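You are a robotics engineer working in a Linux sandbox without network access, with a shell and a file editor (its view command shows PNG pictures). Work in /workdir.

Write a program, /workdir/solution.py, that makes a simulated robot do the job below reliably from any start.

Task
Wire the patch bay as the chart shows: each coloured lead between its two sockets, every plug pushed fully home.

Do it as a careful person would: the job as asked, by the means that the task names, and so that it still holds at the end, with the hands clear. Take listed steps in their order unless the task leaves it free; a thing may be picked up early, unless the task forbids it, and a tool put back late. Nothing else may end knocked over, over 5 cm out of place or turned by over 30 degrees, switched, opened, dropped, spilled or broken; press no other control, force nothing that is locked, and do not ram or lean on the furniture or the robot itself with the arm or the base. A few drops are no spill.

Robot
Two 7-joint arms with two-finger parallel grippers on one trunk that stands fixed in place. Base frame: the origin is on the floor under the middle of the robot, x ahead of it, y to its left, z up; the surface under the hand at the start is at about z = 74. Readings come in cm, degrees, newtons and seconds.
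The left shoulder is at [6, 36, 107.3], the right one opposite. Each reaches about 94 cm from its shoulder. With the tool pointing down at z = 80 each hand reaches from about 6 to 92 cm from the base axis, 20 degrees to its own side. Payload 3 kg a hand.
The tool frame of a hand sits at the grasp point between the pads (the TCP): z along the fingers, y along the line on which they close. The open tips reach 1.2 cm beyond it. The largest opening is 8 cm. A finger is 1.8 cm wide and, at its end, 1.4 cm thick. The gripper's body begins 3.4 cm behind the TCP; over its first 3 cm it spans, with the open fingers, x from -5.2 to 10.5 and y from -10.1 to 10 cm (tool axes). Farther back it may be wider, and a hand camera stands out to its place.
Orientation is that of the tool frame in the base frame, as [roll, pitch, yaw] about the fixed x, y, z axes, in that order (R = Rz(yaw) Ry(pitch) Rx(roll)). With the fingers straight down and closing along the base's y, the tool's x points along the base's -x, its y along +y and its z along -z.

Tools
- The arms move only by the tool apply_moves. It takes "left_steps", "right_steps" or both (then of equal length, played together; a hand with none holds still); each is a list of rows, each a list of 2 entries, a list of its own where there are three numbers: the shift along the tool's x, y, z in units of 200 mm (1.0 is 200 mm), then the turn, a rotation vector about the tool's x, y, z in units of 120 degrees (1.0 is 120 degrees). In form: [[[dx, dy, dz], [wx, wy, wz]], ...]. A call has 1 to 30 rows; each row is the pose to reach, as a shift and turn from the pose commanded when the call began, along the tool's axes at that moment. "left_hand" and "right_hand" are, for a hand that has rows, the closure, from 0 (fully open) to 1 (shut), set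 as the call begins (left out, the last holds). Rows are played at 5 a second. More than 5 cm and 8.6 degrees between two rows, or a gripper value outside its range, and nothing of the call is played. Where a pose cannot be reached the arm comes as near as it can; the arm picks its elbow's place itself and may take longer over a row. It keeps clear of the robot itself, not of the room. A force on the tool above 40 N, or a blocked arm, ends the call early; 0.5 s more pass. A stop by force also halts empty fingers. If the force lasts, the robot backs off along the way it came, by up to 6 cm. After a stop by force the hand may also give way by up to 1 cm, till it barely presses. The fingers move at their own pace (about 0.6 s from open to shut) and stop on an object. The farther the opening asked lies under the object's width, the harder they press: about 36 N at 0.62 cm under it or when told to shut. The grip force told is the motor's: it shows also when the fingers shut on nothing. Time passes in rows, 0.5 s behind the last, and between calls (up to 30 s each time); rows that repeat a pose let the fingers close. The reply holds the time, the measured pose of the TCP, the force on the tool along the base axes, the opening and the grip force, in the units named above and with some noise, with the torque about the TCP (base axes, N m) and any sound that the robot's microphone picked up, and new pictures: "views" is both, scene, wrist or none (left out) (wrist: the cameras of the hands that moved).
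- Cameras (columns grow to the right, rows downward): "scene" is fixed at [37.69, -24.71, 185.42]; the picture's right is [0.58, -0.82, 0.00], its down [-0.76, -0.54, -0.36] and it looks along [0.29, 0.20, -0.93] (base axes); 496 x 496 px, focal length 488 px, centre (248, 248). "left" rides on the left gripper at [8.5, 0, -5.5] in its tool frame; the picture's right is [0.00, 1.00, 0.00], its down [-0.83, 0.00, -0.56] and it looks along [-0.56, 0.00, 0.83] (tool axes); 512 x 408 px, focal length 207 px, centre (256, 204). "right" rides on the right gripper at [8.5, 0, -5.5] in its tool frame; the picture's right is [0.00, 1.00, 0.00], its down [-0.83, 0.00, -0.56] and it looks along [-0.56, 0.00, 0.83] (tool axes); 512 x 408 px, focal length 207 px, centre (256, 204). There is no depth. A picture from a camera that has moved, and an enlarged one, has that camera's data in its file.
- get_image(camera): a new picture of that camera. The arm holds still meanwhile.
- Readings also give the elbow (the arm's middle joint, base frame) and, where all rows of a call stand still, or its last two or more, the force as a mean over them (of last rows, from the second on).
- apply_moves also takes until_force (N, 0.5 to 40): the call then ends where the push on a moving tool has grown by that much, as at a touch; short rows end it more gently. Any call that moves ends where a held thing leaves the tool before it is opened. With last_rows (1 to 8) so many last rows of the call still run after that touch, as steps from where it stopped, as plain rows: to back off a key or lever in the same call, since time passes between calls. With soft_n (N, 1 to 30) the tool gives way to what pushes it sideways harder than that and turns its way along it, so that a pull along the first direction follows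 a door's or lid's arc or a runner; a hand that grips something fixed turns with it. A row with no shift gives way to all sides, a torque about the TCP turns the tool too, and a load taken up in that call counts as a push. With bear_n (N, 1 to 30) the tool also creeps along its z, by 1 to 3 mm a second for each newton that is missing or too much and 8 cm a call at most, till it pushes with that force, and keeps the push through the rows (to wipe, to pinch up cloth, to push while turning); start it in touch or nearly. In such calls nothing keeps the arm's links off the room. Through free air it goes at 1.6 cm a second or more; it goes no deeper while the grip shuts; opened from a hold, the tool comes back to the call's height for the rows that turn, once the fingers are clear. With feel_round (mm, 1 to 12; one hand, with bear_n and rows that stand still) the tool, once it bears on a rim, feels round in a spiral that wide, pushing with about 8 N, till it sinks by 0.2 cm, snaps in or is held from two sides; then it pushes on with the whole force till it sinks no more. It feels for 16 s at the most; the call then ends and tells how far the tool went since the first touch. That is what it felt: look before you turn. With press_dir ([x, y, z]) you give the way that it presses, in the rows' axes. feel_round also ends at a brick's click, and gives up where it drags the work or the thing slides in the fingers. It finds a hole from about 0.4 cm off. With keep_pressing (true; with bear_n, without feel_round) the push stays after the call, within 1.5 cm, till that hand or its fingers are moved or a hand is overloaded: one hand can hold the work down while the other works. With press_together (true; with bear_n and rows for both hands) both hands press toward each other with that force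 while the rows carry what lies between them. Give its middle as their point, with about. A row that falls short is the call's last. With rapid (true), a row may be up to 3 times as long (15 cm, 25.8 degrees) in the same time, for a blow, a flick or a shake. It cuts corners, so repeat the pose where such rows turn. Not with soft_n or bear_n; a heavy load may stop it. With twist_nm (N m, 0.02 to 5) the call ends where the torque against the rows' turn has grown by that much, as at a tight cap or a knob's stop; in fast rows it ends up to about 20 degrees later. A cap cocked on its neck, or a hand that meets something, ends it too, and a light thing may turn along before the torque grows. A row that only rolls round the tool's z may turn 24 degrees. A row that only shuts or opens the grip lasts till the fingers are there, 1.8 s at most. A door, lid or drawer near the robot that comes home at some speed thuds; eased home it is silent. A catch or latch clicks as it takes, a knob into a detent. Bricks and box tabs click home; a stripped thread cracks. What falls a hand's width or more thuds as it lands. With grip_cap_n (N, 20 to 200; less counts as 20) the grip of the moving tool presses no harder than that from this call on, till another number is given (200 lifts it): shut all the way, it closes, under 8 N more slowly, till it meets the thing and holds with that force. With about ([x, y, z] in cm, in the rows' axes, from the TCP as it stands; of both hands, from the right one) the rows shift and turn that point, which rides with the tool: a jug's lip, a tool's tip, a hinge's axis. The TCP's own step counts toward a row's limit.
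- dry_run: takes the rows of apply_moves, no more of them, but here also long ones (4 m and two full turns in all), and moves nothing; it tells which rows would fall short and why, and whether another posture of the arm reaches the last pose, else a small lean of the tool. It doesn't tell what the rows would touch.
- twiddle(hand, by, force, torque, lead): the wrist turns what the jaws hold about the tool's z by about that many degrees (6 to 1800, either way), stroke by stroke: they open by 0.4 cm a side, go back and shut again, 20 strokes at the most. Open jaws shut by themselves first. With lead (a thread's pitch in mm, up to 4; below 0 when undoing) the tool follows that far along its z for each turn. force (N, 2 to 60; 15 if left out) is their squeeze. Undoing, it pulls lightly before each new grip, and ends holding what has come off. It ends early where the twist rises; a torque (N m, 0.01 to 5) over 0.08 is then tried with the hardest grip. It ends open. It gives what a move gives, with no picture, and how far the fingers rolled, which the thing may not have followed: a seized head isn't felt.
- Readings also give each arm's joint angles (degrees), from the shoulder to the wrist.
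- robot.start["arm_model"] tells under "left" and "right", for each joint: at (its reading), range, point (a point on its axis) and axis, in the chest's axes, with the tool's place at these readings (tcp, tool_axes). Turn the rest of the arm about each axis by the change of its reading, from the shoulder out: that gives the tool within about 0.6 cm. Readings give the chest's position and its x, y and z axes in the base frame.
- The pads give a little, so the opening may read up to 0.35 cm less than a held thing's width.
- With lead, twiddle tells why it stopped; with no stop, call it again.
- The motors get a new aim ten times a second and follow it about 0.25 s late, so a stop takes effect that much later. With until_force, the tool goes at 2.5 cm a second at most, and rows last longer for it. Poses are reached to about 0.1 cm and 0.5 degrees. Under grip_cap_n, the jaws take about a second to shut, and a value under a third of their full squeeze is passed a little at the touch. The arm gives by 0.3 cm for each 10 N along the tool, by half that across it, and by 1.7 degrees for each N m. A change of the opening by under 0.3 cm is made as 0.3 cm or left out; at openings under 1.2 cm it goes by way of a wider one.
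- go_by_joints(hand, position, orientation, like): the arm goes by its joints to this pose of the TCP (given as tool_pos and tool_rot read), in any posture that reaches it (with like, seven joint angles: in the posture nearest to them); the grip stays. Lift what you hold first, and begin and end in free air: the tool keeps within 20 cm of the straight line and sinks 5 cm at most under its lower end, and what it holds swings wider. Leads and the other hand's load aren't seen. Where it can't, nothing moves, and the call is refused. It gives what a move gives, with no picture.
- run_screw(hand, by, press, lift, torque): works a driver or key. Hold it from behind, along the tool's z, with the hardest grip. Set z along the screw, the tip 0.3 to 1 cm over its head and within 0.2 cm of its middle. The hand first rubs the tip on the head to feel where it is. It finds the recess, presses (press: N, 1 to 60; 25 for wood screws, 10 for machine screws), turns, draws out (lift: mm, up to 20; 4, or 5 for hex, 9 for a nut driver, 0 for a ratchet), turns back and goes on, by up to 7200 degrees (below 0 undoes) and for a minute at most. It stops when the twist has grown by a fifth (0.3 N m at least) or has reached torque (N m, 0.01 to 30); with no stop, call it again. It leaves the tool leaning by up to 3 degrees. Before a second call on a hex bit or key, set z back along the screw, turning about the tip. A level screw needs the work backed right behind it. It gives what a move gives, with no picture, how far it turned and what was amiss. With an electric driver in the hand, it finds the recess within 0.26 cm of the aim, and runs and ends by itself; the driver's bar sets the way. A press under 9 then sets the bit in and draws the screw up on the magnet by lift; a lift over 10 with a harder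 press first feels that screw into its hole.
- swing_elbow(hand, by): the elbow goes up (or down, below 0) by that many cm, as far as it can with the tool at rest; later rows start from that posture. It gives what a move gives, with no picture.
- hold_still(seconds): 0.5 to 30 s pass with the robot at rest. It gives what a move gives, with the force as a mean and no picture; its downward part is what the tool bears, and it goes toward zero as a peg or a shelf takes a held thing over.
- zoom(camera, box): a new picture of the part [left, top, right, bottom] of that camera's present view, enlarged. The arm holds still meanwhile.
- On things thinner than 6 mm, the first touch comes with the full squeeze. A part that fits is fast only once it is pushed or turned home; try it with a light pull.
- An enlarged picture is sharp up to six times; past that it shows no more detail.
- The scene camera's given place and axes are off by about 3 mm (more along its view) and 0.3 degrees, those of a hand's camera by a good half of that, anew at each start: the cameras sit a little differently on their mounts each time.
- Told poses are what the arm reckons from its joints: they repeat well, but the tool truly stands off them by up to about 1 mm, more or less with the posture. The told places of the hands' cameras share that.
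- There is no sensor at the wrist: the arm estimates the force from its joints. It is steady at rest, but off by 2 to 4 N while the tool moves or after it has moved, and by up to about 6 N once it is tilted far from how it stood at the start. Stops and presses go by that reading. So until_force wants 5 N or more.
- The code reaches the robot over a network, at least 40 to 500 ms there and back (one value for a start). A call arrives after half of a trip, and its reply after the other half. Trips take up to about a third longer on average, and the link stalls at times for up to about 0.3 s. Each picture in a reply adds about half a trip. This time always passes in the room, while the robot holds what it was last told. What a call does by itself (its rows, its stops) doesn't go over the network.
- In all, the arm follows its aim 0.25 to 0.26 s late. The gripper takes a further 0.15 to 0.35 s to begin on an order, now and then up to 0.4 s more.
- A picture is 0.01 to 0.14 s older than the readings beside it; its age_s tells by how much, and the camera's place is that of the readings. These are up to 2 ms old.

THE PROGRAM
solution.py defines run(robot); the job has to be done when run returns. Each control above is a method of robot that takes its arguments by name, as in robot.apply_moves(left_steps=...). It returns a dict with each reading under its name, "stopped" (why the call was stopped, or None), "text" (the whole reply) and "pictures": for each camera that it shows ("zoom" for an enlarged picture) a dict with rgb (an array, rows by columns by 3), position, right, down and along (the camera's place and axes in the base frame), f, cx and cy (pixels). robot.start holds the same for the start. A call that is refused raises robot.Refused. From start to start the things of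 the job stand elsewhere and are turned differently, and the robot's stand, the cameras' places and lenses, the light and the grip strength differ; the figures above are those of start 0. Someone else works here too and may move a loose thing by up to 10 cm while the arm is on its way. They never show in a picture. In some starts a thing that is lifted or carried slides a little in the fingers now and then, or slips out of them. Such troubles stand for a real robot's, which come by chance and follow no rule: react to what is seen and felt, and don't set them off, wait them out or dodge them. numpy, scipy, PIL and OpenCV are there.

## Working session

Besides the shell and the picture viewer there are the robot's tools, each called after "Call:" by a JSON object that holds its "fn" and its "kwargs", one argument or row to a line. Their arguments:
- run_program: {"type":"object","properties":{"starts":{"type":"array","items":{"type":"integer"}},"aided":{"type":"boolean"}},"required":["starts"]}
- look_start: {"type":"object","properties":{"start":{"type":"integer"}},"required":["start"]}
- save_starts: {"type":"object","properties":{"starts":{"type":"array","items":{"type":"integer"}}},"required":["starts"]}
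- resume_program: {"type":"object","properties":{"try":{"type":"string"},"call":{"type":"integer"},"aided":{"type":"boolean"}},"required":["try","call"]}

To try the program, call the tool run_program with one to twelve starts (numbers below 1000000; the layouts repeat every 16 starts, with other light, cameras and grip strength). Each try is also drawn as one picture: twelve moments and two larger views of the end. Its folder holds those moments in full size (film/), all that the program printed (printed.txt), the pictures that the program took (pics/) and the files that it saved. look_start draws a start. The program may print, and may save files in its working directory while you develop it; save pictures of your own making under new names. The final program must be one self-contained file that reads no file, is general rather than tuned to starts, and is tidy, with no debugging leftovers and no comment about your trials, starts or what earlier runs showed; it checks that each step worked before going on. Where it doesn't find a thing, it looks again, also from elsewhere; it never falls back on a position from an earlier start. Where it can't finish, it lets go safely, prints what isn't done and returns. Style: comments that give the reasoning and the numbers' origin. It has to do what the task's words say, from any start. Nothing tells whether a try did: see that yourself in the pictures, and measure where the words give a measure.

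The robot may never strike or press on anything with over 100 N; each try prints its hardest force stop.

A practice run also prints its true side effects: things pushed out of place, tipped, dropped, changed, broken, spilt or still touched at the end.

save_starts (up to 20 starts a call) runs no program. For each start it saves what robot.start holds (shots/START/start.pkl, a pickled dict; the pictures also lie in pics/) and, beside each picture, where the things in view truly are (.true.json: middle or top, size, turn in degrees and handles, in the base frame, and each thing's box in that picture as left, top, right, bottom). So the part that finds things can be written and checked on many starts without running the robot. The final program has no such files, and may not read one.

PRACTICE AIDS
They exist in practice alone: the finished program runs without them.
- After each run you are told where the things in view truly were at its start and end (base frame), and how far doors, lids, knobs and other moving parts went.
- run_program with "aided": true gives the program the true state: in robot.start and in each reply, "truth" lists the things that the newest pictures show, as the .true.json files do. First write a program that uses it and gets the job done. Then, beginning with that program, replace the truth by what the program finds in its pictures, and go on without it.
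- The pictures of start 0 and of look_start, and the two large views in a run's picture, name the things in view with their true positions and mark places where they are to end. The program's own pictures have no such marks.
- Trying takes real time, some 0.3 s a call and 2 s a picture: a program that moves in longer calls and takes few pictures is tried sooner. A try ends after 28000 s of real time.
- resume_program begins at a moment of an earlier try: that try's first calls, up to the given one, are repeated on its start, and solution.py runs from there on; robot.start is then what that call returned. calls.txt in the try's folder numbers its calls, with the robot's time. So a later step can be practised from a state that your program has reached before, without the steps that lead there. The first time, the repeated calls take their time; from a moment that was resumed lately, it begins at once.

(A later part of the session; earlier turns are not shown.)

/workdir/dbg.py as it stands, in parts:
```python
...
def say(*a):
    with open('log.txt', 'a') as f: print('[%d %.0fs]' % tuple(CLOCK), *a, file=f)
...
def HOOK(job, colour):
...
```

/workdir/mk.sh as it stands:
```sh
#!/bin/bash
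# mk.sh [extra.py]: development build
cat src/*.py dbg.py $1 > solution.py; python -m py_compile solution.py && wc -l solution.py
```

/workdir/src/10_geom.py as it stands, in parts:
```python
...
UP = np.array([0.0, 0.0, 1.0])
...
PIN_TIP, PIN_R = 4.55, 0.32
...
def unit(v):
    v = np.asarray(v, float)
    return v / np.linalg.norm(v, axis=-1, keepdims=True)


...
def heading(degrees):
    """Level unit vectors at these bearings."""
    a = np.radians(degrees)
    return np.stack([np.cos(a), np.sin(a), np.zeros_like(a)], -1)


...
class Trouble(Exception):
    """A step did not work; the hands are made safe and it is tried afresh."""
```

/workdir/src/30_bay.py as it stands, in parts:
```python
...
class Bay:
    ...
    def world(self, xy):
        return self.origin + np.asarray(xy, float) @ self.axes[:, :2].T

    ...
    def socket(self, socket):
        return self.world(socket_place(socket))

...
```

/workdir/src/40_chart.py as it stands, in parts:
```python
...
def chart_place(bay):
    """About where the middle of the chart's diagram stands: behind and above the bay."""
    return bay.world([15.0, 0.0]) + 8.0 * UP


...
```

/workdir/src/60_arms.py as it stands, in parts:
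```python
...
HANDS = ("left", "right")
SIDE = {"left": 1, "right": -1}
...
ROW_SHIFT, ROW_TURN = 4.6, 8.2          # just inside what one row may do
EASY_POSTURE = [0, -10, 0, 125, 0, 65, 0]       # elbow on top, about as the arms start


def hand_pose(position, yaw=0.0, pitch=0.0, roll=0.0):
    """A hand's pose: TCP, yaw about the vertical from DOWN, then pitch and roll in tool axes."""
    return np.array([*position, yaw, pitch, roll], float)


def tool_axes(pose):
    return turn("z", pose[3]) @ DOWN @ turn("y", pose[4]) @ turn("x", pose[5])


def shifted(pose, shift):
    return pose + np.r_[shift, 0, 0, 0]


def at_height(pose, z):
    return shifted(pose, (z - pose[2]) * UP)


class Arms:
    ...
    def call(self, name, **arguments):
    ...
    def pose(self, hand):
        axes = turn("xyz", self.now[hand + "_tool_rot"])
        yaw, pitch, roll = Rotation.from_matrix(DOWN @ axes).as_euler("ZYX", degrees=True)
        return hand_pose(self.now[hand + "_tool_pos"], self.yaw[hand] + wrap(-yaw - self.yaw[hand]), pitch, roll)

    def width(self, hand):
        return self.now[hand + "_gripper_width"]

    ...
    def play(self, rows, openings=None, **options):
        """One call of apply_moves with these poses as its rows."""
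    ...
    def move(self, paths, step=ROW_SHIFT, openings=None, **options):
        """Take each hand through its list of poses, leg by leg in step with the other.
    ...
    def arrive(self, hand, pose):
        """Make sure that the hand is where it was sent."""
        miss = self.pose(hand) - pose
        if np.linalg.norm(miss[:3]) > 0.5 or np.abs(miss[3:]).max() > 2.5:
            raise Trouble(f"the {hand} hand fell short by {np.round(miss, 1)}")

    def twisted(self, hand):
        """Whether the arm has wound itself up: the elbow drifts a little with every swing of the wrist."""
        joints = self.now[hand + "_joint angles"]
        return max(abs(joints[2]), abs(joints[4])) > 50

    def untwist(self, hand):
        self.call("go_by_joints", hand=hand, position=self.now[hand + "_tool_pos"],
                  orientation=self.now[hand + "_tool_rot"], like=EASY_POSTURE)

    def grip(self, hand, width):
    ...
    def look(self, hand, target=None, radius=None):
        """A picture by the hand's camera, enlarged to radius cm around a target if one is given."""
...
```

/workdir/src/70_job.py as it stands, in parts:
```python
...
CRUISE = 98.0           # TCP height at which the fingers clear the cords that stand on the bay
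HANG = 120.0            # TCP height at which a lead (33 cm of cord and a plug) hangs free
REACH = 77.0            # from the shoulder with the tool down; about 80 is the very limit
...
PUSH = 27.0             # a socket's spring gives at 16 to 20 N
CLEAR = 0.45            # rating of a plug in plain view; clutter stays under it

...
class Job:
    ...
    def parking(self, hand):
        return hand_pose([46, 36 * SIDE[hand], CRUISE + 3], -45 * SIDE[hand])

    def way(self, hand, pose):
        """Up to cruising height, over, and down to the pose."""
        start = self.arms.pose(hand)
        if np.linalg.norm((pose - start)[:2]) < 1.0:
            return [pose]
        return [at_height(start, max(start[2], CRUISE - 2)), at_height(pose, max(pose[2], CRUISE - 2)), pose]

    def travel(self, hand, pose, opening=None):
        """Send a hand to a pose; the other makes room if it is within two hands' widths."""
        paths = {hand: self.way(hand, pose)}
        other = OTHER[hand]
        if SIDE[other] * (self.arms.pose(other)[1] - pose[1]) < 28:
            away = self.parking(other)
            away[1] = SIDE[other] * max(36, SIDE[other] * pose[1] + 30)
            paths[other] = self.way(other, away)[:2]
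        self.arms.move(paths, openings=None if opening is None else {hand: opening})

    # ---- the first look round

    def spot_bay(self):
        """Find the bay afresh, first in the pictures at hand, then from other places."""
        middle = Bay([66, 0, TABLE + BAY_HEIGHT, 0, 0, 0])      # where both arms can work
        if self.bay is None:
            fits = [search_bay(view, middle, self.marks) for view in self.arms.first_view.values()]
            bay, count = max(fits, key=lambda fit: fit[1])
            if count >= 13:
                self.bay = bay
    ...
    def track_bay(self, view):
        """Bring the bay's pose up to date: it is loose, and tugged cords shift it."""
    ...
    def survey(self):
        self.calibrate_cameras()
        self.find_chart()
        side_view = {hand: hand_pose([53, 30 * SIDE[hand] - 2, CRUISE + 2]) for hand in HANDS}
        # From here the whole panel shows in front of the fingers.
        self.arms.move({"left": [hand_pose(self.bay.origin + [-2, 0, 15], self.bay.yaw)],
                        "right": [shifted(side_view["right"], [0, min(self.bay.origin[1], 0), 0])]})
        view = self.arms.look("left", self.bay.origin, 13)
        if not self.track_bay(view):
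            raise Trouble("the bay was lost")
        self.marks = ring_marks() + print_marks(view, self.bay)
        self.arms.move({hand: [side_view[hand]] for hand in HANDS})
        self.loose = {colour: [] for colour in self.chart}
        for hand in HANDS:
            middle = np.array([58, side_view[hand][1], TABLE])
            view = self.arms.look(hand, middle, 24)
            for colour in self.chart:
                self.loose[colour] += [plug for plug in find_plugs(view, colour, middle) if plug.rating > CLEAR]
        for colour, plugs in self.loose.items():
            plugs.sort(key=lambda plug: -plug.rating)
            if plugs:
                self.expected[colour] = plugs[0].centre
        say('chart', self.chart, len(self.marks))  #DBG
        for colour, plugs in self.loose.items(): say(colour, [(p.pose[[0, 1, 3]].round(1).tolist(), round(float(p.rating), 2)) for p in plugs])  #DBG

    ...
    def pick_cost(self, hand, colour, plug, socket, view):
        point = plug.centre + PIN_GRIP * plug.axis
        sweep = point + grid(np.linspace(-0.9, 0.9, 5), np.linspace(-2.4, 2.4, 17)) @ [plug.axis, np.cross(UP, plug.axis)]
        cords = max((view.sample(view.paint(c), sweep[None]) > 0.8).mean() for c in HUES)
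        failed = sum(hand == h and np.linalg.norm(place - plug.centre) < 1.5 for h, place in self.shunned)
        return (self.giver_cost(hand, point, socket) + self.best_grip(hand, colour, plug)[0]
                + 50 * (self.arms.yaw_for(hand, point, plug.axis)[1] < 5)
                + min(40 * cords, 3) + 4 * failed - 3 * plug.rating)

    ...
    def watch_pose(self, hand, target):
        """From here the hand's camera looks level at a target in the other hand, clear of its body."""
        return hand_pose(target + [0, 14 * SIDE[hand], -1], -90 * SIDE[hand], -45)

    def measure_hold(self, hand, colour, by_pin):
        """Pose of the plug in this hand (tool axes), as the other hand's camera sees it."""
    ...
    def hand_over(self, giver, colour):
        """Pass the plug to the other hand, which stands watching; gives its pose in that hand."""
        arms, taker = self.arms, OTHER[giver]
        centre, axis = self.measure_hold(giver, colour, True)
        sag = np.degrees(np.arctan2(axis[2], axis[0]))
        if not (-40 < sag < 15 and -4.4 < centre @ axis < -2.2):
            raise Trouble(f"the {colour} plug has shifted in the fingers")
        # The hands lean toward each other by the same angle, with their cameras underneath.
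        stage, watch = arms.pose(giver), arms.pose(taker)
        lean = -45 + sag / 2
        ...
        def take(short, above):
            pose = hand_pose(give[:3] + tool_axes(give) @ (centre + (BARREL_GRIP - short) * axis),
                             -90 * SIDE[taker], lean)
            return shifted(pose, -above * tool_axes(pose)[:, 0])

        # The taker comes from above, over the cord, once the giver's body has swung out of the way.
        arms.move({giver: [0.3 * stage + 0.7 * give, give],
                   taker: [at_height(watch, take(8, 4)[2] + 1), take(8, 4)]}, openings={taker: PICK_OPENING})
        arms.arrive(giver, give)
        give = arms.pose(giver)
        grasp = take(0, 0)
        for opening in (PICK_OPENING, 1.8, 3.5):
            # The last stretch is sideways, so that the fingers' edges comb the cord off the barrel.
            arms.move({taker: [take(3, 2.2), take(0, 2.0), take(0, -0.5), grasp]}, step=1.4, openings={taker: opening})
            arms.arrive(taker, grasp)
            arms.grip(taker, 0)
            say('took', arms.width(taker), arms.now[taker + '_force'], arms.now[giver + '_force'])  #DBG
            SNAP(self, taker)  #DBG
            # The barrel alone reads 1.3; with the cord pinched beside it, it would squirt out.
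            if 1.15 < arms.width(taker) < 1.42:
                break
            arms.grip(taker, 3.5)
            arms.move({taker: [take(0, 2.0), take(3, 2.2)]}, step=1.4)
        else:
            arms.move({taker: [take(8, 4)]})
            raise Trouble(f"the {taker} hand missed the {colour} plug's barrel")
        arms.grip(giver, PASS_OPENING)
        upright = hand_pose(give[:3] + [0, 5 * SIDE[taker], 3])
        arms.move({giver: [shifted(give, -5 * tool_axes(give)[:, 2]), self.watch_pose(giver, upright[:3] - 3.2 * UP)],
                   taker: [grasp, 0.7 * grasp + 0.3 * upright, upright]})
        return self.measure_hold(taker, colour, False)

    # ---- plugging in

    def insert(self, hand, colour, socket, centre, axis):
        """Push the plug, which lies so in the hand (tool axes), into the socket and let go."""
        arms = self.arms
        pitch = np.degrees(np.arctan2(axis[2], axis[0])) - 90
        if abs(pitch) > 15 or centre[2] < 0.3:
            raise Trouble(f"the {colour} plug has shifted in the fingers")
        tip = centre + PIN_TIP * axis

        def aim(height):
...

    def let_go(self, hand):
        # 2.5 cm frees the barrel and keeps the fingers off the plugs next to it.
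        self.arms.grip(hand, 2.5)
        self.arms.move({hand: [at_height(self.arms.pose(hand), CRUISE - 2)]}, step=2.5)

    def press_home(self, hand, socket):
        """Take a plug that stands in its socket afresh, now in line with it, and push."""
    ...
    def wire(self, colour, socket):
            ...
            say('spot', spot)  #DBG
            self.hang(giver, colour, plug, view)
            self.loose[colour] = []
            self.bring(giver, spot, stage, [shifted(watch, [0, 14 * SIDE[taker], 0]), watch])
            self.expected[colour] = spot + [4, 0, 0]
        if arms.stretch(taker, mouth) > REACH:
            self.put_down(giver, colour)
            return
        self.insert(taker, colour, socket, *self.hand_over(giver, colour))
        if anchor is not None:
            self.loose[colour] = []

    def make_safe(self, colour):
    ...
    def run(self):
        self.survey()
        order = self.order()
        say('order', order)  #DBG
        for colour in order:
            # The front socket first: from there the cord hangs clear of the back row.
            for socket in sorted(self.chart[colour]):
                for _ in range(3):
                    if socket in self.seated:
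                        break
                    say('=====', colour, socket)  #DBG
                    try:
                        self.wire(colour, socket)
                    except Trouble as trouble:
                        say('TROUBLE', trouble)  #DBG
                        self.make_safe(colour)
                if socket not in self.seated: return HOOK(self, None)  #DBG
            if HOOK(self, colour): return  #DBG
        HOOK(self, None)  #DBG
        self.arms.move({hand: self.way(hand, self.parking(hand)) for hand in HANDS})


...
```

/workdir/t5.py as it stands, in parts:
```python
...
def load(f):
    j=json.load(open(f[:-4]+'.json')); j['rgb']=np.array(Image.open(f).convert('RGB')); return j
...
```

```bash
cd /workdir; cat runs/018_start4/log.txt; grep go_by runs/018_start4/trace.txt | cut -c1-200
```

```text
[2 4s] ===== 43 -12.4 60 -10
[3 7s] ready [ 46.  40. 101. -90. -45.  -0.] [ -28  -10    5  142   43   75 -136]
[4 10s] watch [ 45.   2.  94. -90. -45.   0.] [   3    4   34  140   80   34 -123]
[5 12s] take [ 43. -11.  99. -90. -47.   0.] [   6    9   45  130   77   23 -109]
[6 16s] upright [ 43.  -9. 100.  -0.  -0.   0.] [ 45  11   6 116  -2  54  52]
[7 18s] socket [ 60. -10.  86.   0.  -0.  -0.] [38 42  3 88 -2 50 42]
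[8 22s] park [ 46.  36. 101. -45.   0.   0.] [ 13 -21 -13 150  -6  51 -40]
[8 22s] ===== 41 0 57 -14
[9 25s] ready [ 46.  40. 101. -90. -45.  -0.] [ -29  -10    6  142   44   75 -136]
[10 27s] watch [ 43.  14.  95. -90. -45.   0.] [  -6   -9   26  153   76   48 -130]
[11 30s] take [ 41.   2.  99. -90. -47.  -0.] [  -2  -11   40  147   84   42 -119]
[12 33s] upright [ 41.   3. 100.  -0.   0.  -0.] [-40 -33  79 134  39  60  15]
[13 36s] socket [ 57. -14.  86.   0.   0.   0.] [-97 -60 125  83  52  64  19]
[14 39s] park [ 46.  36. 101. -45.  -0.  -0.] [-49 -31  48 149  28  56 -67]
[14 39s] ===== 41 12 57 14
[15 42s] ready [ 46.  40. 101. -90. -45.   0.] [ -32  -10    9  142   44   75 -136]
[16 44s] watch [ 43.  26.  94. -90. -45.  -0.] [ -20  -12   19  155   63   58 -137]
[17 46s] take [ 41.  14.  99. -90. -47.   0.] [ -12  -22   31  156   76   57 -125]
[18 49s] upright [ 41.  15. 100.   0.   0.  -0.] [-37 -45  66 147  45  64  -3]
[19 52s] socket [57. 14. 86.  0.  0. -0.] [-95 -42 117 122  52  49 -11]
[20 54s] park [ 46.  36. 101. -45.  -0.   0.] [-53 -33  52 149  31  57 -69]
[20 54s] ===== 50 -8 69 -8
[21 57s] ready [ 46.  40. 101. -90. -45.  -0.] [ -30  -10    8  142   44   75 -136]
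[22 59s] watch [ 52.   6.  94. -90. -45.  -0.] [  -4   10   30  134   69   38 -121]
[23 62s] take [ 50.  -6.  99. -90. -47.   0.] [   5   12   36  126   68   31 -108]
[24 65s] upright [ 50.  -5. 100.   0.  -0.   0.] [ 37  13   6 112  -2  54  44]
[25 67s] socket [69. -8. 86.  0.  0. -0.] [33 55  3 65 -3 60 36]
[26 69s] park [73. -8. 95.  0. -0.  0.] [32 68  3 29 -2 84 34]
[26 69s] ===== 53 8 76 8
[27 74s] ready [ 46.  40. 101. -90. -45.   0.] [ -29  -10    6  142   43   75 -135]
[28 75s] watch [ 55.  22.  94. -90. -45.  -0.] [ -14    7   19  134   58   53 -128]
[29 78s] take [ 53.  10.  99. -90. -47.  -0.] [  -5    2   25  134   66   48 -119]
[30 81s] upright [ 53.  11. 100.   0.   0.   0.] [ -9   3  37 127  -2  51  29]
[31 84s] socket [76.  8. 86.  0.  0. -0.] [  3  56  29  70 -27  61  34]
[32 88s] park [ 46.  36. 101. -45.  -0.  -0.] [-33 -25  33 150  17  52 -58]
[32 88s] ===== 47 6 66 10
[33 91s] ready [ 46.  40. 101. -90. -45.   0.] [ -31  -10    8  142   44   75 -136]
[34 92s] watch [ 49.  20.  94. -90. -45.  -0.] [ -14   -2   23  145   65   51 -131]
[35 95s] take [ 47.   8.  99. -90. -47.  -0.] [  -4   -6   30  143   74   46 -120]
[36 98s] upright [ 47.   9. 100.  -0.   0.   0.] [-45 -19  76 134  23  53  16]
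[37 101s] socket [66. 10. 86.  0.  0.  0.] [-114  -47  131  101   44   53   -2]
[38 104s] park [ 46.  36. 101. -45.  -0.  -0.] [-119   40  121  148  -39   62  -15]
[3 7.1s] go_by | l [46.0, 40.0, 101.0, -90.3, -45.0, -0.3] w8.00 F[-2, 1, -2] J[-28, -10, 5, 142, 43, 75, -136] 
[9 24.8s] go_by | l [46.0, 40.0, 101.0, -90.1, -44.8, -0.2] w8.00 F[0, 0, -1] J[-29, -10, 6, 142, 44, 75, -136] 
[15 41.9s] go_by | l [46.0, 40.0, 101.0, -89.9, -45.0, 0.3] w8.00 F[1, 0, -1] J[-32, -10, 9, 142, 44, 75, -136] 
[21 56.6s] go_by | l [46.0, 40.0, 101.0, -90.2, -45.0, -0.3] w8.00 F[-1, 0, -1] J[-30, -10, 8, 142, 44, 75, -136] 
[27 73.5s] go_by | l [46.0, 40.0, 101.0, -90.0, -44.8, 0.1] w8.00 F[1, 1, -1] J[-29, -10, 6, 142, 43, 75, -135] 
[33 90.6s] go_by | l [46.0, 40.0, 101.0, -90.0, -45.1, 0.3] w8.00 F[-1, 0, -1] J[-31, -10, 8, 142, 44, 75, -136] 
```

```bash
cd /workdir && cat > t8.py <<'EOF'
import pickle, numpy as np
exec(open('src/10_geom.py').read()); exec(open('src/60_arms.py').read())
np.set_printoptions(precision=0, suppress=True, linewidth=200)
M = pickle.load(open('shots/0/start.pkl','rb'))['arm_model']['left']
P, A, AT = np.array(M['point']), np.array(M['axis']), np.array(M['at']); RANGE = np.array(M['range'])
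def fk(q):
    R, t = np.eye(3), np.zeros(3); ps, ax = [], []
    for p, a, d in zip(P, A, q - AT):
        ps.append(R @ p + t); ax.append(R @ a)
        Ri = Rotation.from_rotvec(np.radians(d) * unit(a)).as_matrix()
        t = t + R @ (p - Ri @ p); R = R @ Ri
    x = R @ M['tcp'] + t
    J = np.array([np.r_[np.cross(a, x - p) / 100, a] for p, a in zip(ps, ax)]).T
    return x + [0, 0, 107.3], R @ np.array(M['tool_axes']).T, J
def solve(q, pose, W=np.ones(7)):
    for _ in range(6):
        x, R, J = fk(q)
        e = np.r_[(pose[:3] - x) / 100, Rotation.from_matrix(tool_axes(pose) @ R.T).as_rotvec()]
        dq = W * (J.T @ np.linalg.solve((J * W) @ J.T + 1e-5 * np.eye(6), e))
        q = np.clip(q + np.degrees(dq), RANGE[:, 0], RANGE[:, 1])
    return q
def go(q, start, path):
    for goal in path:
        d = goal - start; n = int(max(np.linalg.norm(d[:3]) / 2.3, np.hypot(d[3], d[4]) / 4.1)) + 1
        for p in np.linspace(start, goal, n + 1)[1:]: q = solve(q, p)
        start = goal
    return q
CASES = [(43, -12.4, 60, -10), (41, 0, 57, -14), (41, 12, 57, 14), (50, -8, 69, -8), (53, 8, 76, 8), (47, 6, 66, 10)]
def cycle(q, ready, x, y, mx, my):
    watch = hand_pose([x + 2.2, y + 14, 94.4], -90, -45)
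    t = lambda dy, z: hand_pose([x, y + dy, z], -90, -47)
    legs = [[watch], [at_height(watch, 108), t(4.8, 107.6), t(1.6, 99.3)], [hand_pose([x, y + 3, 100])], [hand_pose([mx, my, 96]), hand_pose([mx, my, 86])]]
    s = ready; out = []
    for leg in legs:
        q = go(q, s, leg); s = leg[-1]; out.append(q)
    return np.array(out)
if __name__ == '__main__':
    ready = hand_pose([46, 40, 101], -90, -45)
    for c in CASES:
        print(c); print(cycle(solve(np.array([-29, -10, 6, 142, 44, 75, -136.]), ready), ready, *c))
EOF
python t8.py
```

```text
(43, -12.4, 60, -10)
[[  -1.    4.   37.  140.   80.   33. -123.]
 [   5.    9.   46.  130.   76.   23. -109.]
 [  40.   11.   11.  116.   -3.   54.   53.]
 [  36.   43.    6.   88.   -5.   50.   43.]]
(41, 0, 57, -14)
[[  -8.   -9.   28.  153.   76.   48. -130.]
 [  -2.  -11.   40.  147.   84.   42. -119.]
 [ -39.  -33.   78.  135.   39.   60.   15.]
 [ -97.  -59.  127.   83.   50.   63.   20.]]
(41, 12, 57, 14)
[[ -18.  -12.   17.  155.   62.   58. -136.]
 [  -9.  -21.   29.  156.   75.   56. -125.]
 [ -36.  -43.   65.  147.   44.   63.   -2.]
 [ -97.  -40.  120.  123.   49.   47.   -9.]]
(50, -8, 69, -8)
[[  -5.   10.   31.  134.   69.   38. -121.]
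 [   2.   12.   39.  126.   68.   30. -109.]
 [  37.   13.    6.  112.   -2.   55.   44.]
 [  33.   55.    3.   65.   -3.   60.   36.]]
(53, 8, 76, 8)
[[ -15.    7.   20.  134.   58.   52. -128.]
 [  -8.    2.   28.  134.   66.   48. -119.]
 [ -14.    3.   43.  127.   -3.   51.   30.]
 [   3.   56.   29.   70.  -27.   61.   34.]]
(47, 6, 66, 10)
[[ -14.   -1.   22.  145.   65.   51. -131.]
 [  -7.   -6.   32.  143.   74.   47. -121.]
 [ -45.  -19.   76.  134.   23.   53.   16.]
 [-116.  -46.  133.  101.   42.   52.   -1.]]
```

```bash
cd /workdir && cat > t9.py <<'EOF'
exec(open('t8.py').read().split("if __name__")[0])
from multiprocessing import Pool
def elbow(q):
    R, t = np.eye(3), np.zeros(3)
    for p, a, d in list(zip(P, A, q - AT))[:3]:
        Ri = Rotation.from_rotvec(np.radians(d) * unit(a)).as_matrix(); t = t + R @ (p - Ri @ p); R = R @ Ri
    return R @ P[3] + t + [0, 0, 107.3]
def family(pose, q0, n=40):
    q = q0
    for _ in range(10): q = solve(q, pose)
    out = [q]
    for sgn in (1, -1):
        q = out[0]; last = None
        for i in range(n):
            v = np.linalg.svd(fk(q)[2])[2][-1]
            v = v * (np.sign(v[0]) * sgn if last is None else np.sign(v @ last)); last = v
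            q = q + 5 * v
            if (q < RANGE[:, 0] + 5).any() or (q > RANGE[:, 1] - 5).any(): break
            q = solve(q, pose)
            if i % 5 == 4: out.append(q)
    return sorted(out, key=lambda q: q[0])
rng = np.random.default_rng(0)
CASES = []
while len(CASES) < 24:
    bx, by = rng.uniform(60, 74), rng.uniform(-5, 5); my = by + rng.uniform(-12, 12); back = rng.random() < .5
    mx = bx + (4 if back else -4)
    if np.hypot(mx - 6, my - 36) > 77: continue
    CASES.append((bx - 15, my + rng.uniform(-4, 4), mx, my) if back else (max(mx - 23, 38) + 3, my + rng.uniform(-8, 8), mx, my))
def score(a):
    q, ready = a
    Q = np.vstack([cycle(q, ready, *c) for c in CASES])
    margin = np.minimum(Q - RANGE[:, 0], RANGE[:, 1] - Q).min(0)
    E = np.array([elbow(x) for x in Q])
    return q, margin, E[:, 1].min(), E[:, 2].min(), np.abs(Q[:, 5]).min()
if __name__ == '__main__':
    for ready in (hand_pose([46, 36, 101], -45, 0), hand_pose([46, 40, 101], -90, -45), hand_pose([52, 36, 101], 0, 0)):
        print(ready)
        fam = family(ready, np.array([0, -10, 0, 142, 0, 55, -40.])) + family(ready, np.array([-100, 25, 100, 142, 0, 55, -40.]))
        with Pool(4) as p:
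            for r in p.map(score, [(q, ready) for q in fam]): print(r[0], 'margin', r[1], 'elbow y %.0f z %.0f j6 %.0f' % r[2:])
EOF
nproc; time OMP_NUM_THREADS=1 python t9.py
```

```text
2
[ 46.  36. 101. -45.   0.   0.]
[-85. -83.  68. 144.  68.  96. -96.] margin [43. 11. 67. 18. 44. 70. 60.] elbow y 4 z 108 j6 84
[-78. -66.  68. 145.  59.  82. -90.] margin [42. 20. 56. 18. 54. 85. 63.] elbow y 4 z 111 j6 76
[-70. -51.  65. 147.  49.  70. -83.] margin [17. 27.  3. 18. 63. 76. 67.] elbow y 5 z 114 j6 43
[-59. -39.  58. 148.  37.  61. -74.] margin [43. 28. 33. 18. 74. 57. 69.] elbow y 6 z 114 j6 24
[-47. -30.  46. 149.  26.  55. -65.] margin [37. 38. 29. 17. 79. 60. 57.] elbow y 8 z 118 j6 27
[-32. -25.  32. 150.  16.  52. -57.] margin [51. 43. 31. 17. 80. 61. 55.] elbow y 13 z 120 j6 28
[-16. -22.  16. 150.   8.  51. -51.] margin [125.  47. 111.  16.  81.  62.  65.] elbow y 20 z 120 j6 29
[  0. -21.  -0. 151.  -0.  51. -45.] margin [105.  46. 126.  15.  80.  62.  69.] elbow y 18 z 120 j6 29
[ 17. -22. -17. 150.  -8.  51. -39.] margin [69. 42. 97. 13. 80. 57. 71.] elbow y 13 z 119 j6 24
[ 32. -25. -32. 150. -16.  52. -32.] margin [ 0. 23. 44. 11. 79. 36. 53.] elbow y 9 z 113 j6 3
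[ 47. -30. -47. 149. -26.  55. -25.] margin [ 0. 16. 38. 11. 84. 34. 53.] elbow y 10 z 110 j6 1
[ 60. -39. -58. 148. -38.  61. -16.] margin [ 0. 16. 43. 12. 84. 36. 53.] elbow y 10 z 110 j6 3
[ 70. -52. -65. 147. -49.  70.  -7.] margin [ 0. 14. 30. 14. 84. 46. 42.] elbow y 34 z 110 j6 13
[ 78. -67. -68. 145. -60.  83.   1.] margin [ 0.  0. 49. 16. 77. 67. 31.] elbow y 37 z 102 j6 34
[ 85. -83. -68. 144. -69.  97.   6.] margin [ 0.  0. 51. 16. 70. 78. 26.] elbow y 37 z 101 j6 45
[-157.   23.  157.  150.  -11.   51.  -37.] margin [15. 38.  0. 12. 79. 50. 69.] elbow y 10 z 117 j6 17
[-142.   26.  142.  150.  -20.   53.  -30.] margin [ 19.  42.   0.  10. 113.  35.  65.] elbow y 8 z 119 j6 2
[-128.   33.  129.  149.  -31.   57.  -21.] margin [ 28.  36.   3.  11. 123.  34.  63.] elbow y 10 z 118 j6 1
[-116.   44.  119.  148.  -42.   64.  -12.] margin [ 41.  23.  23.  13. 112.  38.  60.] elbow y 10 z 114 j6 5
[-107.   57.  113.  146.  -53.   75.   -4.] margin [56.  9. 43. 15. 88. 53. 42.] elbow y 30 z 107 j6 20
[-99.  73. 111. 145. -63.  88.   3.] margin [55.  0. 51. 16. 72. 75. 27.] elbow y 32 z 102 j6 42
[-92.  89. 112. 143. -71. 103.   8.] margin [55.  0. 51. 16. 70. 78. 26.] elbow y 32 z 101 j6 45
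[ 46.  40. 101. -90. -45.   0.]
[-113.  -61.   74.  137.   74.  122. -158.] margin [43.  5. 69. 17. 43. 61. 60.] elbow y 4 z 105 j6 86
[-107.  -44.   74.  138.   67.  107. -154.] margin [42. 14. 61. 18. 49. 74. 60.] elbow y 4 z 110 j6 81
[ -97.  -29.   69.  140.   59.   94. -148.] margin [40. 21. 51. 18. 55. 84. 62.] elbow y 4 z 112 j6 72
[ -83.  -18.   57.  141.   53.   85. -143.] margin [25. 26.  5. 18. 61. 69. 65.] elbow y 5 z 114 j6 36
[ -66.  -13.   41.  141.   49.   80. -140.] margin [42. 29. 35. 18. 68. 56. 68.] elbow y 6 z 115 j6 23
[ -48.  -11.   24.  142.   46.   77. -138.] margin [38. 35. 31. 18. 77. 57. 55.] elbow y 7 z 117 j6 24
[ -30.  -10.    7.  142.   44.   75. -136.] margin [45. 43. 29. 17. 80. 61. 60.] elbow y 10 z 120 j6 28
[ -13.  -10.  -10.  142.   41.   73. -134.] margin [51. 47. 28. 17. 81. 61. 59.] elbow y 17 z 120 j6 28
[   5.  -11.  -27.  143.   39.   71. -132.] margin [111.  47. 114.  16.  81.  62.  68.] elbow y 18 z 120 j6 29
[  22.  -14.  -44.  143.   35.   68. -129.] margin [ 92.  44. 124.  15.  80.  62.  69.] elbow y 16 z 119 j6 29
[  38.  -20.  -59.  144.   28.   65. -123.] margin [65. 37. 92. 14. 80. 63. 69.] elbow y 13 z 117 j6 30
[  50.  -31.  -70.  145.   16.   60. -114.] margin [ 0. 28. 31. 13. 78. 51. 72.] elbow y 9 z 114 j6 18
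[  56.  -44.  -76.  145.    1.   58. -101.] margin [ 0. 16. 34. 11. 84. 37. 53.] elbow y 9 z 110 j6 4
[ 60. -58. -80. 145. -14.  60. -89.] margin [ 0. 16. 39. 10. 84. 34. 53.] elbow y 10 z 110 j6 1
[ 63. -73. -81. 144. -29.  65. -77.] margin [ 0. 16. 43. 12. 84. 35. 53.] elbow y 10 z 110 j6 2
[ 66. -89. -81. 142. -42.  74. -66.] margin [ 0. 12. 34. 15. 84. 50. 42.] elbow y 36 z 109 j6 17
[-145.   19.  124.  144.   30.   65. -125.] margin [14. 39.  0. 15. 80. 62. 70.] elbow y 13 z 118 j6 29
[-132.   29.  112.  145.   19.   61. -116.] margin [17. 29.  0. 13. 79. 53. 66.] elbow y 11 z 114 j6 20
[-125.   42.  105.  145.    5.   58. -104.] margin [ 19.  37.   0.  11. 110.  38.  66.] elbow y 9 z 118 j6 5
[-121.   55.  101.  145.  -11.   59.  -91.] margin [ 23.  41.   0.  10. 124.  34.  65.] elbow y 11 z 118 j6 1
[-118.   70.   99.  144.  -26.   64.  -79.] margin [ 31.  32.   6.  11. 122.  35.  63.] elbow y 10 z 118 j6 2
[-115.   86.   98.  143.  -40.   72.  -68.] margin [55. 16. 31. 14. 98. 44. 53.] elbow y 14 z 110 j6 11
[ 52.  36. 101.   0.   0.   0.]
[-95. -86.  71. 133.  74. 101. -50.] margin [43.  6. 72. 17. 39. 63. 60.] elbow y 4 z 106 j6 88
[-90. -69.  74. 134.  64.  87. -46.] margin [42. 18. 60. 18. 51. 81. 61.] elbow y 4 z 110 j6 78
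[-84. -53.  75. 136.  54.  74. -39.] margin [19. 25.  0. 18. 61. 76. 66.] elbow y 5 z 113 j6 43
[-78. -38.  73. 137.  41.  63. -31.] margin [47. 24. 44. 18. 72. 63. 69.] elbow y 6 z 113 j6 30
[-68. -26.  66. 139.  28.  56. -21.] margin [42. 36. 34. 17. 78. 58. 56.] elbow y 8 z 118 j6 25
[-54. -17.  53. 140.  17.  52. -13.] margin [36. 41. 23. 17. 80. 61. 60.] elbow y 10 z 119 j6 28
[-38. -13.  37. 140.  10.  51.  -8.] margin [53. 44. 30. 17. 81. 61. 58.] elbow y 14 z 120 j6 28
[-21. -11.  20. 140.   5.  50.  -4.] margin [124.  47. 115.  16.  81.  62.  67.] elbow y 21 z 120 j6 29
[ -3. -10.   3. 140.   1.  50.  -1.] margin [104.  47. 118.  15.  80.  62.  69.] elbow y 17 z 120 j6 29
[ 14. -11. -14. 140.  -3.  50.   3.] margin [50. 44. 87. 12. 79. 51. 72.] elbow y 11 z 119 j6 18
[ 31. -12. -31. 140.  -8.  51.   6.] margin [ 0. 23. 44. 10. 82. 35. 53.] elbow y 8 z 113 j6 2
[ 48. -15. -47. 140. -14.  52.  11.] margin [ 0. 16. 36. 11. 84. 34. 53.] elbow y 10 z 110 j6 1
[ 63. -22. -62. 139. -24.  54.  18.] margin [ 0. 16. 43. 12. 84. 36. 53.] elbow y 10 z 110 j6 3
[ 74. -33. -71. 138. -37.  60.  27.] margin [ 0. 16. 30. 14. 84. 42. 42.] elbow y 11 z 110 j6 9
[ 82. -47. -75. 136. -49.  69.  37.] margin [ 0.  9. 40. 15. 84. 54. 41.] elbow y 37 z 107 j6 21
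[ 88. -63. -75. 135. -61.  82.  44.] margin [ 0.  0. 51. 16. 75. 70. 30.] elbow y 37 z 102 j6 37
[ 93. -80. -72. 134. -71.  95.  49.] margin [ 0.  0. 51. 16. 70. 78. 26.] elbow y 37 z 101 j6 45
[-155.   12.  155.  140.   -6.   51.    5.] margin [15. 28.  0. 11. 75. 37. 66.] elbow y 9 z 115 j6 4
[-138.   14.  139.  140.  -12.   51.    9.] margin [ 23.  42.   0.  11. 124.  34.  65.] elbow y 10 z 119 j6 1
[-122.   19.  123.  139.  -20.   53.   15.] margin [ 33.  31.  10.  12. 122.  35.  62.] elbow y 10 z 118 j6 2
[-109.   28.  112.  138.  -32.   57.   24.] margin [ 44.  22.  25.  13. 109.  39.  54.] elbow y 11 z 114 j6 6
[-101.   42.  106.  137.  -45.   65.   33.] margin [56. 12. 39. 15. 93. 48. 48.] elbow y 29 z 109 j6 15
[-94.  57. 105. 135. -57.  77.  41.] margin [56.  2. 50. 16. 79. 64. 33.] elbow y 31 z 103 j6 31
[-89.  74. 106. 134. -67.  90.  47.] margin [55.  0. 51. 16. 70. 78. 26.] elbow y 32 z 101 j6 45
[-83.  90. 110. 133. -76. 105.  51.] margin [55.  0. 51. 16. 70. 78. 26.] elbow y 32 z 101 j6 45
real	3m14.812s
user	6m18.918s
sys	0m0.237s
```

```bash
cd /workdir && grep -h -E "found|TROUB|=====|fixed" runs/015_start21/log.txt | cut -c1-200; grep -h -E "found" runs/015_start16/log.txt | head -12 | cut -c1-200
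```

```text
[14 19s] ===== red (-1, 2)
[16 24s] found left [([46.7, 12.2, 74.7, 159.0, 0.0], 0.69), ([48.3, 16.0, 74.7, 158.7, 0.0], 0.68)]
[18 26s] fixed [ 46.61  12.24  74.83 158.9   -2.68] 0.7
[37 70s] ===== red (1, 1)
[39 72s] found right [([53.1, -9.0, 74.7, 208.9, 0.0], 0.68)]
[41 75s] fixed [ 52.96  -9.02  74.78 208.19  -3.23] 0.7
[58 113s] ===== purple (-1, 4)
[62 122s] found left [([61.2, 12.6, 74.7, 182.5, 0.0], 0.7), ([61.2, 16.2, 74.7, 188.0, 0.0], 0.69)]
[64 125s] fixed [ 61.13  12.59  74.79 181.88  -1.73] 0.69828707
[83 168s] ===== purple (1, 6)
[87 178s] found left [([45.7, -19.6, 74.7, 238.5, 0.0], 0.7), ([62.7, -6.8, 74.7, 348.3, 0.0], 0.43)]
[89 182s] fixed [ 45.62 -19.49  74.82 238.3   -0.64] 0.7
[97 201s] ===== purple (1, 6)
[99 204s] found left [([43.2, -9.4, 74.7, 173.0, 0.0], 0.68)]
[101 206s] fixed [ 43.16  -9.4   74.73 172.51  -2.36] 0.7
[119 249s] ===== yellow (-1, 5)
[123 259s] found right [([51.3, -27.0, 74.7, 164.7, 0.0], 0.68), ([50.2, -31.0, 74.7, 165.0, 0.0], 0.68)]
[125 262s] fixed [ 51.18 -26.97  74.79 164.93  -1.41] 0.69629467
[140 294s] TROUBLE the left hand fell short by [-15.    2.4  13.3  -2.2  -0.9   0.3]
[145 307s] ===== yellow (-1, 5)
[149 314s] found left [([38.5, -3.2, 74.7, 184.0, 0.0], 0.7), ([43.2, -7.2, 74.7, 267.7, 0.0], 0.68)]
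[151 317s] fixed [ 38.45  -3.21  74.82 183.68  -2.38] 0.7
[170 362s] ===== yellow (1, 3)
[174 372s] found left [([48.9, -12.4, 74.7, 131.1, 0.0], 0.67)]
[176 376s] fixed [ 48.73 -12.29  74.99 130.9   -3.66] 0.7
[193 413s] ===== orange (-1, 7)
[195 416s] found right [([67.7, -35.8, 74.7, 176.2, 0.0], 0.69), ([67.5, -40.0, 74.7, 176.3, 0.0], 0.68)]
[197 419s] fixed [ 67.6  -35.86  74.9  177.55  -1.28] 0.5454266
[207 446s] ===== orange (-1, 7)
[209 451s] found left [([43.3, -29.4, 74.7, 213.7, 0.0], 0.68), ([59.0, -39.7, 74.7, 277.9, 0.0], 0.57)]
[211 454s] fixed [ 43.3  -29.37  74.77 216.73  -6.98] 0.662702
[16 20s] found left [([47.5, 11.9, 74.7, 151.7, 0.0], 0.69), ([49.5, 15.6, 74.7, 151.0, 0.0], 0.66)]
[40 70s] found left [([43.9, -4.3, 74.7, 174.7, 0.0], 0.67)]
[63 120s] found right [([59.2, -23.4, 74.7, 182.9, 0.0], 0.69), ([59.5, -27.6, 74.7, 182.6, 0.0], 0.68)]
[88 170s] found right [([46.3, -6.2, 74.7, 213.9, 0.0], 0.66), ([64.7, 15.8, 74.7, 315.6, 0.0], 0.44), ([65.4, 11.6, 74.7, 70.6, 0.0], 0.4)]
[109 209s] found right [([70.0, -30.0, 74.7, 192.0, 0.0], 0.7), ([71.0, -34.1, 74.7, 192.7, 0.0], 0.7)]
[132 256s] found left [([48.8, -6.3, 74.7, 173.5, 0.0], 0.56)]
[153 293s] found left [([52.9, 24.4, 74.7, 176.0, 0.0], 0.7), ([53.3, 28.5, 74.7, 175.5, 0.0], 0.69)]
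[176 338s] found right [([44.0, -3.3, 74.7, 246.2, 0.0], 0.67)]
[199 384s] found right [([68.9, -45.6, 74.7, 148.7, 0.0], 0.7), ([71.0, -42.0, 74.7, 148.7, 0.0], 0.7)]
[224 436s] found right [([42.0, 9.4, 74.7, 149.1, 0.0], 0.7)]
[247 482s] found left []
[249 484s] found left []
```

```bash
cd /workdir && cp -r src src_v1 && python - <<'EOF'
import re
def sub(f, a, b):
    s = open(f).read(); assert s.count(a) == 1, (f, a, s.count(a)); open(f, 'w').write(s.replace(a, b))
A, J = 'src/60_arms.py', 'src/70_job.py'
sub(A, "EASY_POSTURE = [0, -10, 0, 125, 0, 65, 0]       # elbow on top, about as the arms start\n", "")
sub(A, '''    def twisted(self, hand):
        """Whether the arm has wound itself up: the elbow drifts a little with every swing of the wrist."""
        joints = self.now[hand + "_joint angles"]
        return max(abs(joints[2]), abs(joints[4])) > 50

    def untwist(self, hand):
        self.call("go_by_joints", hand=hand, position=self.now[hand + "_tool_pos"],
                  orientation=self.now[hand + "_tool_rot"], like=EASY_POSTURE)
''', '''    def joints(self, hand):
        return np.array(self.now[hand + "_joint angles"])

    def force(self, hand):
        return np.array(self.now[hand + "_force"])

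    def go_by_joints(self, hand, pose, like):
        angles = Rotation.from_matrix(tool_axes(pose)).as_euler("xyz", degrees=True)
        reply = self.call("go_by_joints", hand=hand, position=pose[:3].tolist(), orientation=angles.tolist(), like=like)
        self.yaw[hand] = pose[3]
        if reply["stopped"]:
            raise Trouble(reply["stopped"])
''')
sub('src/40_chart.py', "bay.world([15.0, 0.0]) + 8.0 * UP", "bay.world([23.0, 0.0]) + 8.0 * UP")
sub(J, '''CLEAR = 0.45 ''', '''PARKED = [-12, -22, 12, 150, 6, 51, -49]        # from these joint angles a whole cycle stays off the joints' ends
CLEAR = 0.45 ''')
sub(J, '''    # ---- the first look round
''', '''    def park(self):
        """Both arms go to their own side, into a known posture: the elbows drift with every cycle."""
        arms = self.arms
        for hand in sorted(HANDS, key=lambda hand: SIDE[hand] * arms.pose(hand)[1]):
            if np.abs(arms.joints(hand) - PARKED).max() > 10:
                try:
                    arms.go_by_joints(hand, self.parking(hand), PARKED)
                except Trouble:
                    arms.move({hand: self.way(hand, self.parking(hand))})
                    arms.go_by_joints(hand, self.parking(hand), PARKED)

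    def rise(self, hand):
        """Bring an empty hand up from among the cords.

        The camera may be under the arch of a cord, and would lift the bay by it.  So the hand
        first draws back, camera last, and then feels its way up to where no arch can reach.
        """
        arms = self.arms
        start = arms.pose(hand)
        back = heading(start[3])
        for draw, swing in ((5, 0), (5, 35), (5, -35), (8, 0), (0, 45), (0, -45), (-4, 0)):
            low = hand_pose(start[:3] + draw * back, start[3] + swing)
            arms.move({hand: [low]}, step=2.0)
            if not arms.move({hand: [at_height(low, ARCH)]}, step=0.8, until_force=7):
                arms.move({hand: [at_height(low, CRUISE + 3)]})
                return
            say('HOOKED', draw, swing, arms.pose(hand), arms.force(hand))  #DBG
            arms.move({hand: [low]}, step=2.0)
        raise Trouble(f"the {hand} hand is caught in a cord")

    # ---- the first look round
''')
sub(J, "HANG = 120.0 ", "ARCH = 94.0             # TCP height at which the camera's top is above the highest possible arch of cord\nHANG = 120.0 ")
sub(J, '''        self.arms.move({hand: [at_height(self.arms.pose(hand), CRUISE - 2)]}, step=2.5)

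    def press_home''', '''        self.arms.move({hand: [shifted(self.arms.pose(hand), 3.5 * UP)]}, step=2.0)
        self.rise(hand)

    def press_home''')
sub(J, '''        for hand in HANDS:
            if arms.twisted(hand):
                self.travel(hand, self.parking(hand))
                arms.untwist(hand)
''', '''        self.park()
''')
sub(J, "        grasp = take(0, 0)\n", "        grasp = take(0, -0.2)\n")
sub(J, "[take(3, 2.2), take(0, 2.0), take(0, -0.5), grasp]", "[take(3, 2.2), take(0, 2.0), grasp]")
sub(J, '''        return self.measure_hold(taker, colour, False)

''', '''        return upright

''')
sub(J, '''        """Pass the plug to the other hand, which stands watching; gives its pose in that hand."""''',
 '''        """Pass the plug to the other hand, which stands watching; gives the pose in which that one shows it."""''')
s = open(J).read()
a, b = s.index("    def insert("), s.index("    def let_go(")
s = s[:a] + '''    def insert(self, hand, colour, socket, spiral):
        """Push the plug into the socket and let go; gives whether it found the socket."""
        arms = self.arms
        centre, axis = self.measure_hold(hand, colour, False)
        pitch = np.degrees(np.arctan2(axis[2], axis[0])) - 90
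        if abs(pitch) > 15 or centre[2] < 0.3:
            raise Trouble(f"the {colour} plug has shifted in the fingers")
        tip = centre + PIN_TIP * axis

        def aim(height):
            pose = hand_pose(self.bay.socket(socket) + height * UP, self.bay.yaw, pitch)
            return shifted(pose, -tool_axes(pose) @ tip)

        def depth():
            pose = arms.pose(hand)
            return self.bay.socket(socket)[2] - (pose[:3] + tool_axes(pose) @ tip)[2]

        def check_hold():
            if arms.width(hand) < 1.0:
                raise Trouble(f"the {colour} plug has slipped out of the fingers")

        self.travel(hand, aim(7.0))
        if not self.track_bay(arms.look(hand)):
            arms.move({hand: [aim(13.0)]})
            if not self.track_bay(arms.look(hand)):
                raise Trouble("the bay can't be made out")
        arms.move({hand: [aim(max(-depth(), 5.0)), aim(0.7)]}, step=1.6)
        arms.arrive(hand, aim(0.7))
        check_hold()
        before = arms.pose(hand)  #DBG
        reply = arms.play({hand: [arms.pose(hand)] * 3}, bear_n=PUSH, feel_round=spiral, press_dir=axis.tolist())
        say('feel', (arms.pose(hand) - before), 'depth', round(depth(), 2), 'snap' in reply['text'], str(reply['stopped'])[:60], arms.width(hand))  #DBG
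        check_hold()
        if "snap" not in reply["text"] and depth() > 0.5:
            # It is in, but binds: push on with a yielding hand, which lets the socket steer.
            reply = arms.play({hand: [arms.pose(hand)] * 10}, bear_n=30, soft_n=2)
            say('soft', (arms.pose(hand) - before), 'depth', round(depth(), 2), 'snap' in reply['text'], arms.width(hand))  #DBG
            check_hold()
        if "snap" not in reply["text"] and depth() < 1.8:
            arms.move({hand: [shifted(arms.pose(hand), 3 * UP)]}, step=2.0)
            self.rise(hand)
            return False
        self.seated[socket] = colour
        self.let_go(hand)
        if "snap" not in reply["text"]:
            self.press_home(hand, socket)
        return True

''' + s[b:]
open(J, 'w').write(s)
sub(J, '''        self.insert(taker, colour, socket, *self.hand_over(giver, colour))
        if anchor is not None:
            self.loose[colour] = []
''', '''        upright = self.hand_over(giver, colour)
        if not self.insert(taker, colour, socket, 5):
            # It may have turned in the fingers on the way: show it to the other hand once more.
            watch = self.watch_pose(giver, upright[:3] - 3.2 * UP)
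            arms.move({taker: [upright], giver: [shifted(watch, [0, 6 * SIDE[giver], 3]), watch]})
            if not self.insert(taker, colour, socket, 9):
                raise Trouble(f"the {colour} plug didn't find its socket")
        if anchor is not None:
            self.loose[colour] = []
''')
sub(J, "+ min(40 * cords, 3) + 4 * failed - 3 * plug.rating)", "+ min(40 * cords, 3) + 4 * failed + 60 * max(0.55 - plug.rating, 0))")
sub(J, '''                if socket not in self.seated: return HOOK(self, None)  #DBG
''', '''                if socket not in self.seated:  #DBG
                    say('GAVE UP', colour, socket); self.fails = getattr(self, 'fails', 0) + 1  #DBG
                    if self.fails > 1: return HOOK(self, None)  #DBG
                    HOOK(self, None); break  #DBG
''')
EOF
./mk.sh; grep -n "def wire" -A48 src/70_job.py
```

```text
1360 solution.py
503:    def wire(self, colour, socket):
504-        arms = self.arms
505-        self.park()
506-        giver, plug, view = self.choose_pick(colour, socket)
507-        taker = OTHER[giver]
508-        plug = self.pick(giver, colour, plug, view)
509-        anchor, mouth = self.anchor(colour), self.bay.socket(socket)
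510-        if anchor is not None:
511-            # The cord ties this plug to the seated one, so the hands meet close to that.
512-            stage = hand_pose([min(anchor[0], mouth[0]) - 11, (anchor[1] + mouth[1]) / 2, CRUISE - 1])
513-            watch = self.watch_pose(taker, stage[:3] + [2.2, 0, -1.6])
514-            start = arms.pose(giver)
515-            arms.move({giver: [shifted(start, 8 * UP), stage], taker: [arms.pose(taker), watch]},
516-                      openings={taker: PASS_OPENING})
517-        else:
518-            spot = self.free_spot(colour, np.array([mouth[0] - 23, mouth[1], TABLE]))
519-            stage = hand_pose([spot[0] + 3, (spot[1] + mouth[1]) / 2, CRUISE - 1])
520-            watch = self.watch_pose(taker, stage[:3] + [2.2, 0, -1.6])
521-            say('spot', spot)  #DBG
522-            self.hang(giver, colour, plug, view)
523-            self.loose[colour] = []
524-            self.bring(giver, spot, stage, [shifted(watch, [0, 14 * SIDE[taker], 0]), watch])
525-            self.expected[colour] = spot + [4, 0, 0]
526-        if arms.stretch(taker, mouth) > REACH:
527-            self.put_down(giver, colour)
528-            return
529-        upright = self.hand_over(giver, colour)
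530-        if not self.insert(taker, colour, socket, 5):
531-            # It may have turned in the fingers on the way: show it to the other hand once more.
532-            watch = self.watch_pose(giver, upright[:3] - 3.2 * UP)
533-            arms.move({taker: [upright], giver: [shifted(watch, [0, 6 * SIDE[giver], 3]), watch]})
534-            if not self.insert(taker, colour, socket, 9):
535-                raise Trouble(f"the {colour} plug didn't find its socket")
536-        if anchor is not None:
537-            self.loose[colour] = []
538-
539-    def make_safe(self, colour):
540-        """After a failed step: bring both hands up and apart, and lay down what is held."""
541-        arms = self.arms
542-        holding = [hand for hand in HANDS if arms.now[hand + "_grasp_force"] > 5 and arms.width(hand) > 0.2]
543-        for hand in sorted(HANDS, key=lambda hand: hand in holding[:1]):
544-            try:
545-                if hand in holding[1:]:
546-                    arms.grip(hand, PASS_OPENING)
547-                pose = arms.pose(hand)
548-                if pose[4] < -20:
549-                    # Leaning toward the other hand: back out the way it came.
550-                    back = shifted(pose, -5 * tool_axes(pose)[:, 2] * (hand not in holding[:1]))
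551-                    aside = 0 if hand in holding[:1] else 16 * SIDE[hand]
```

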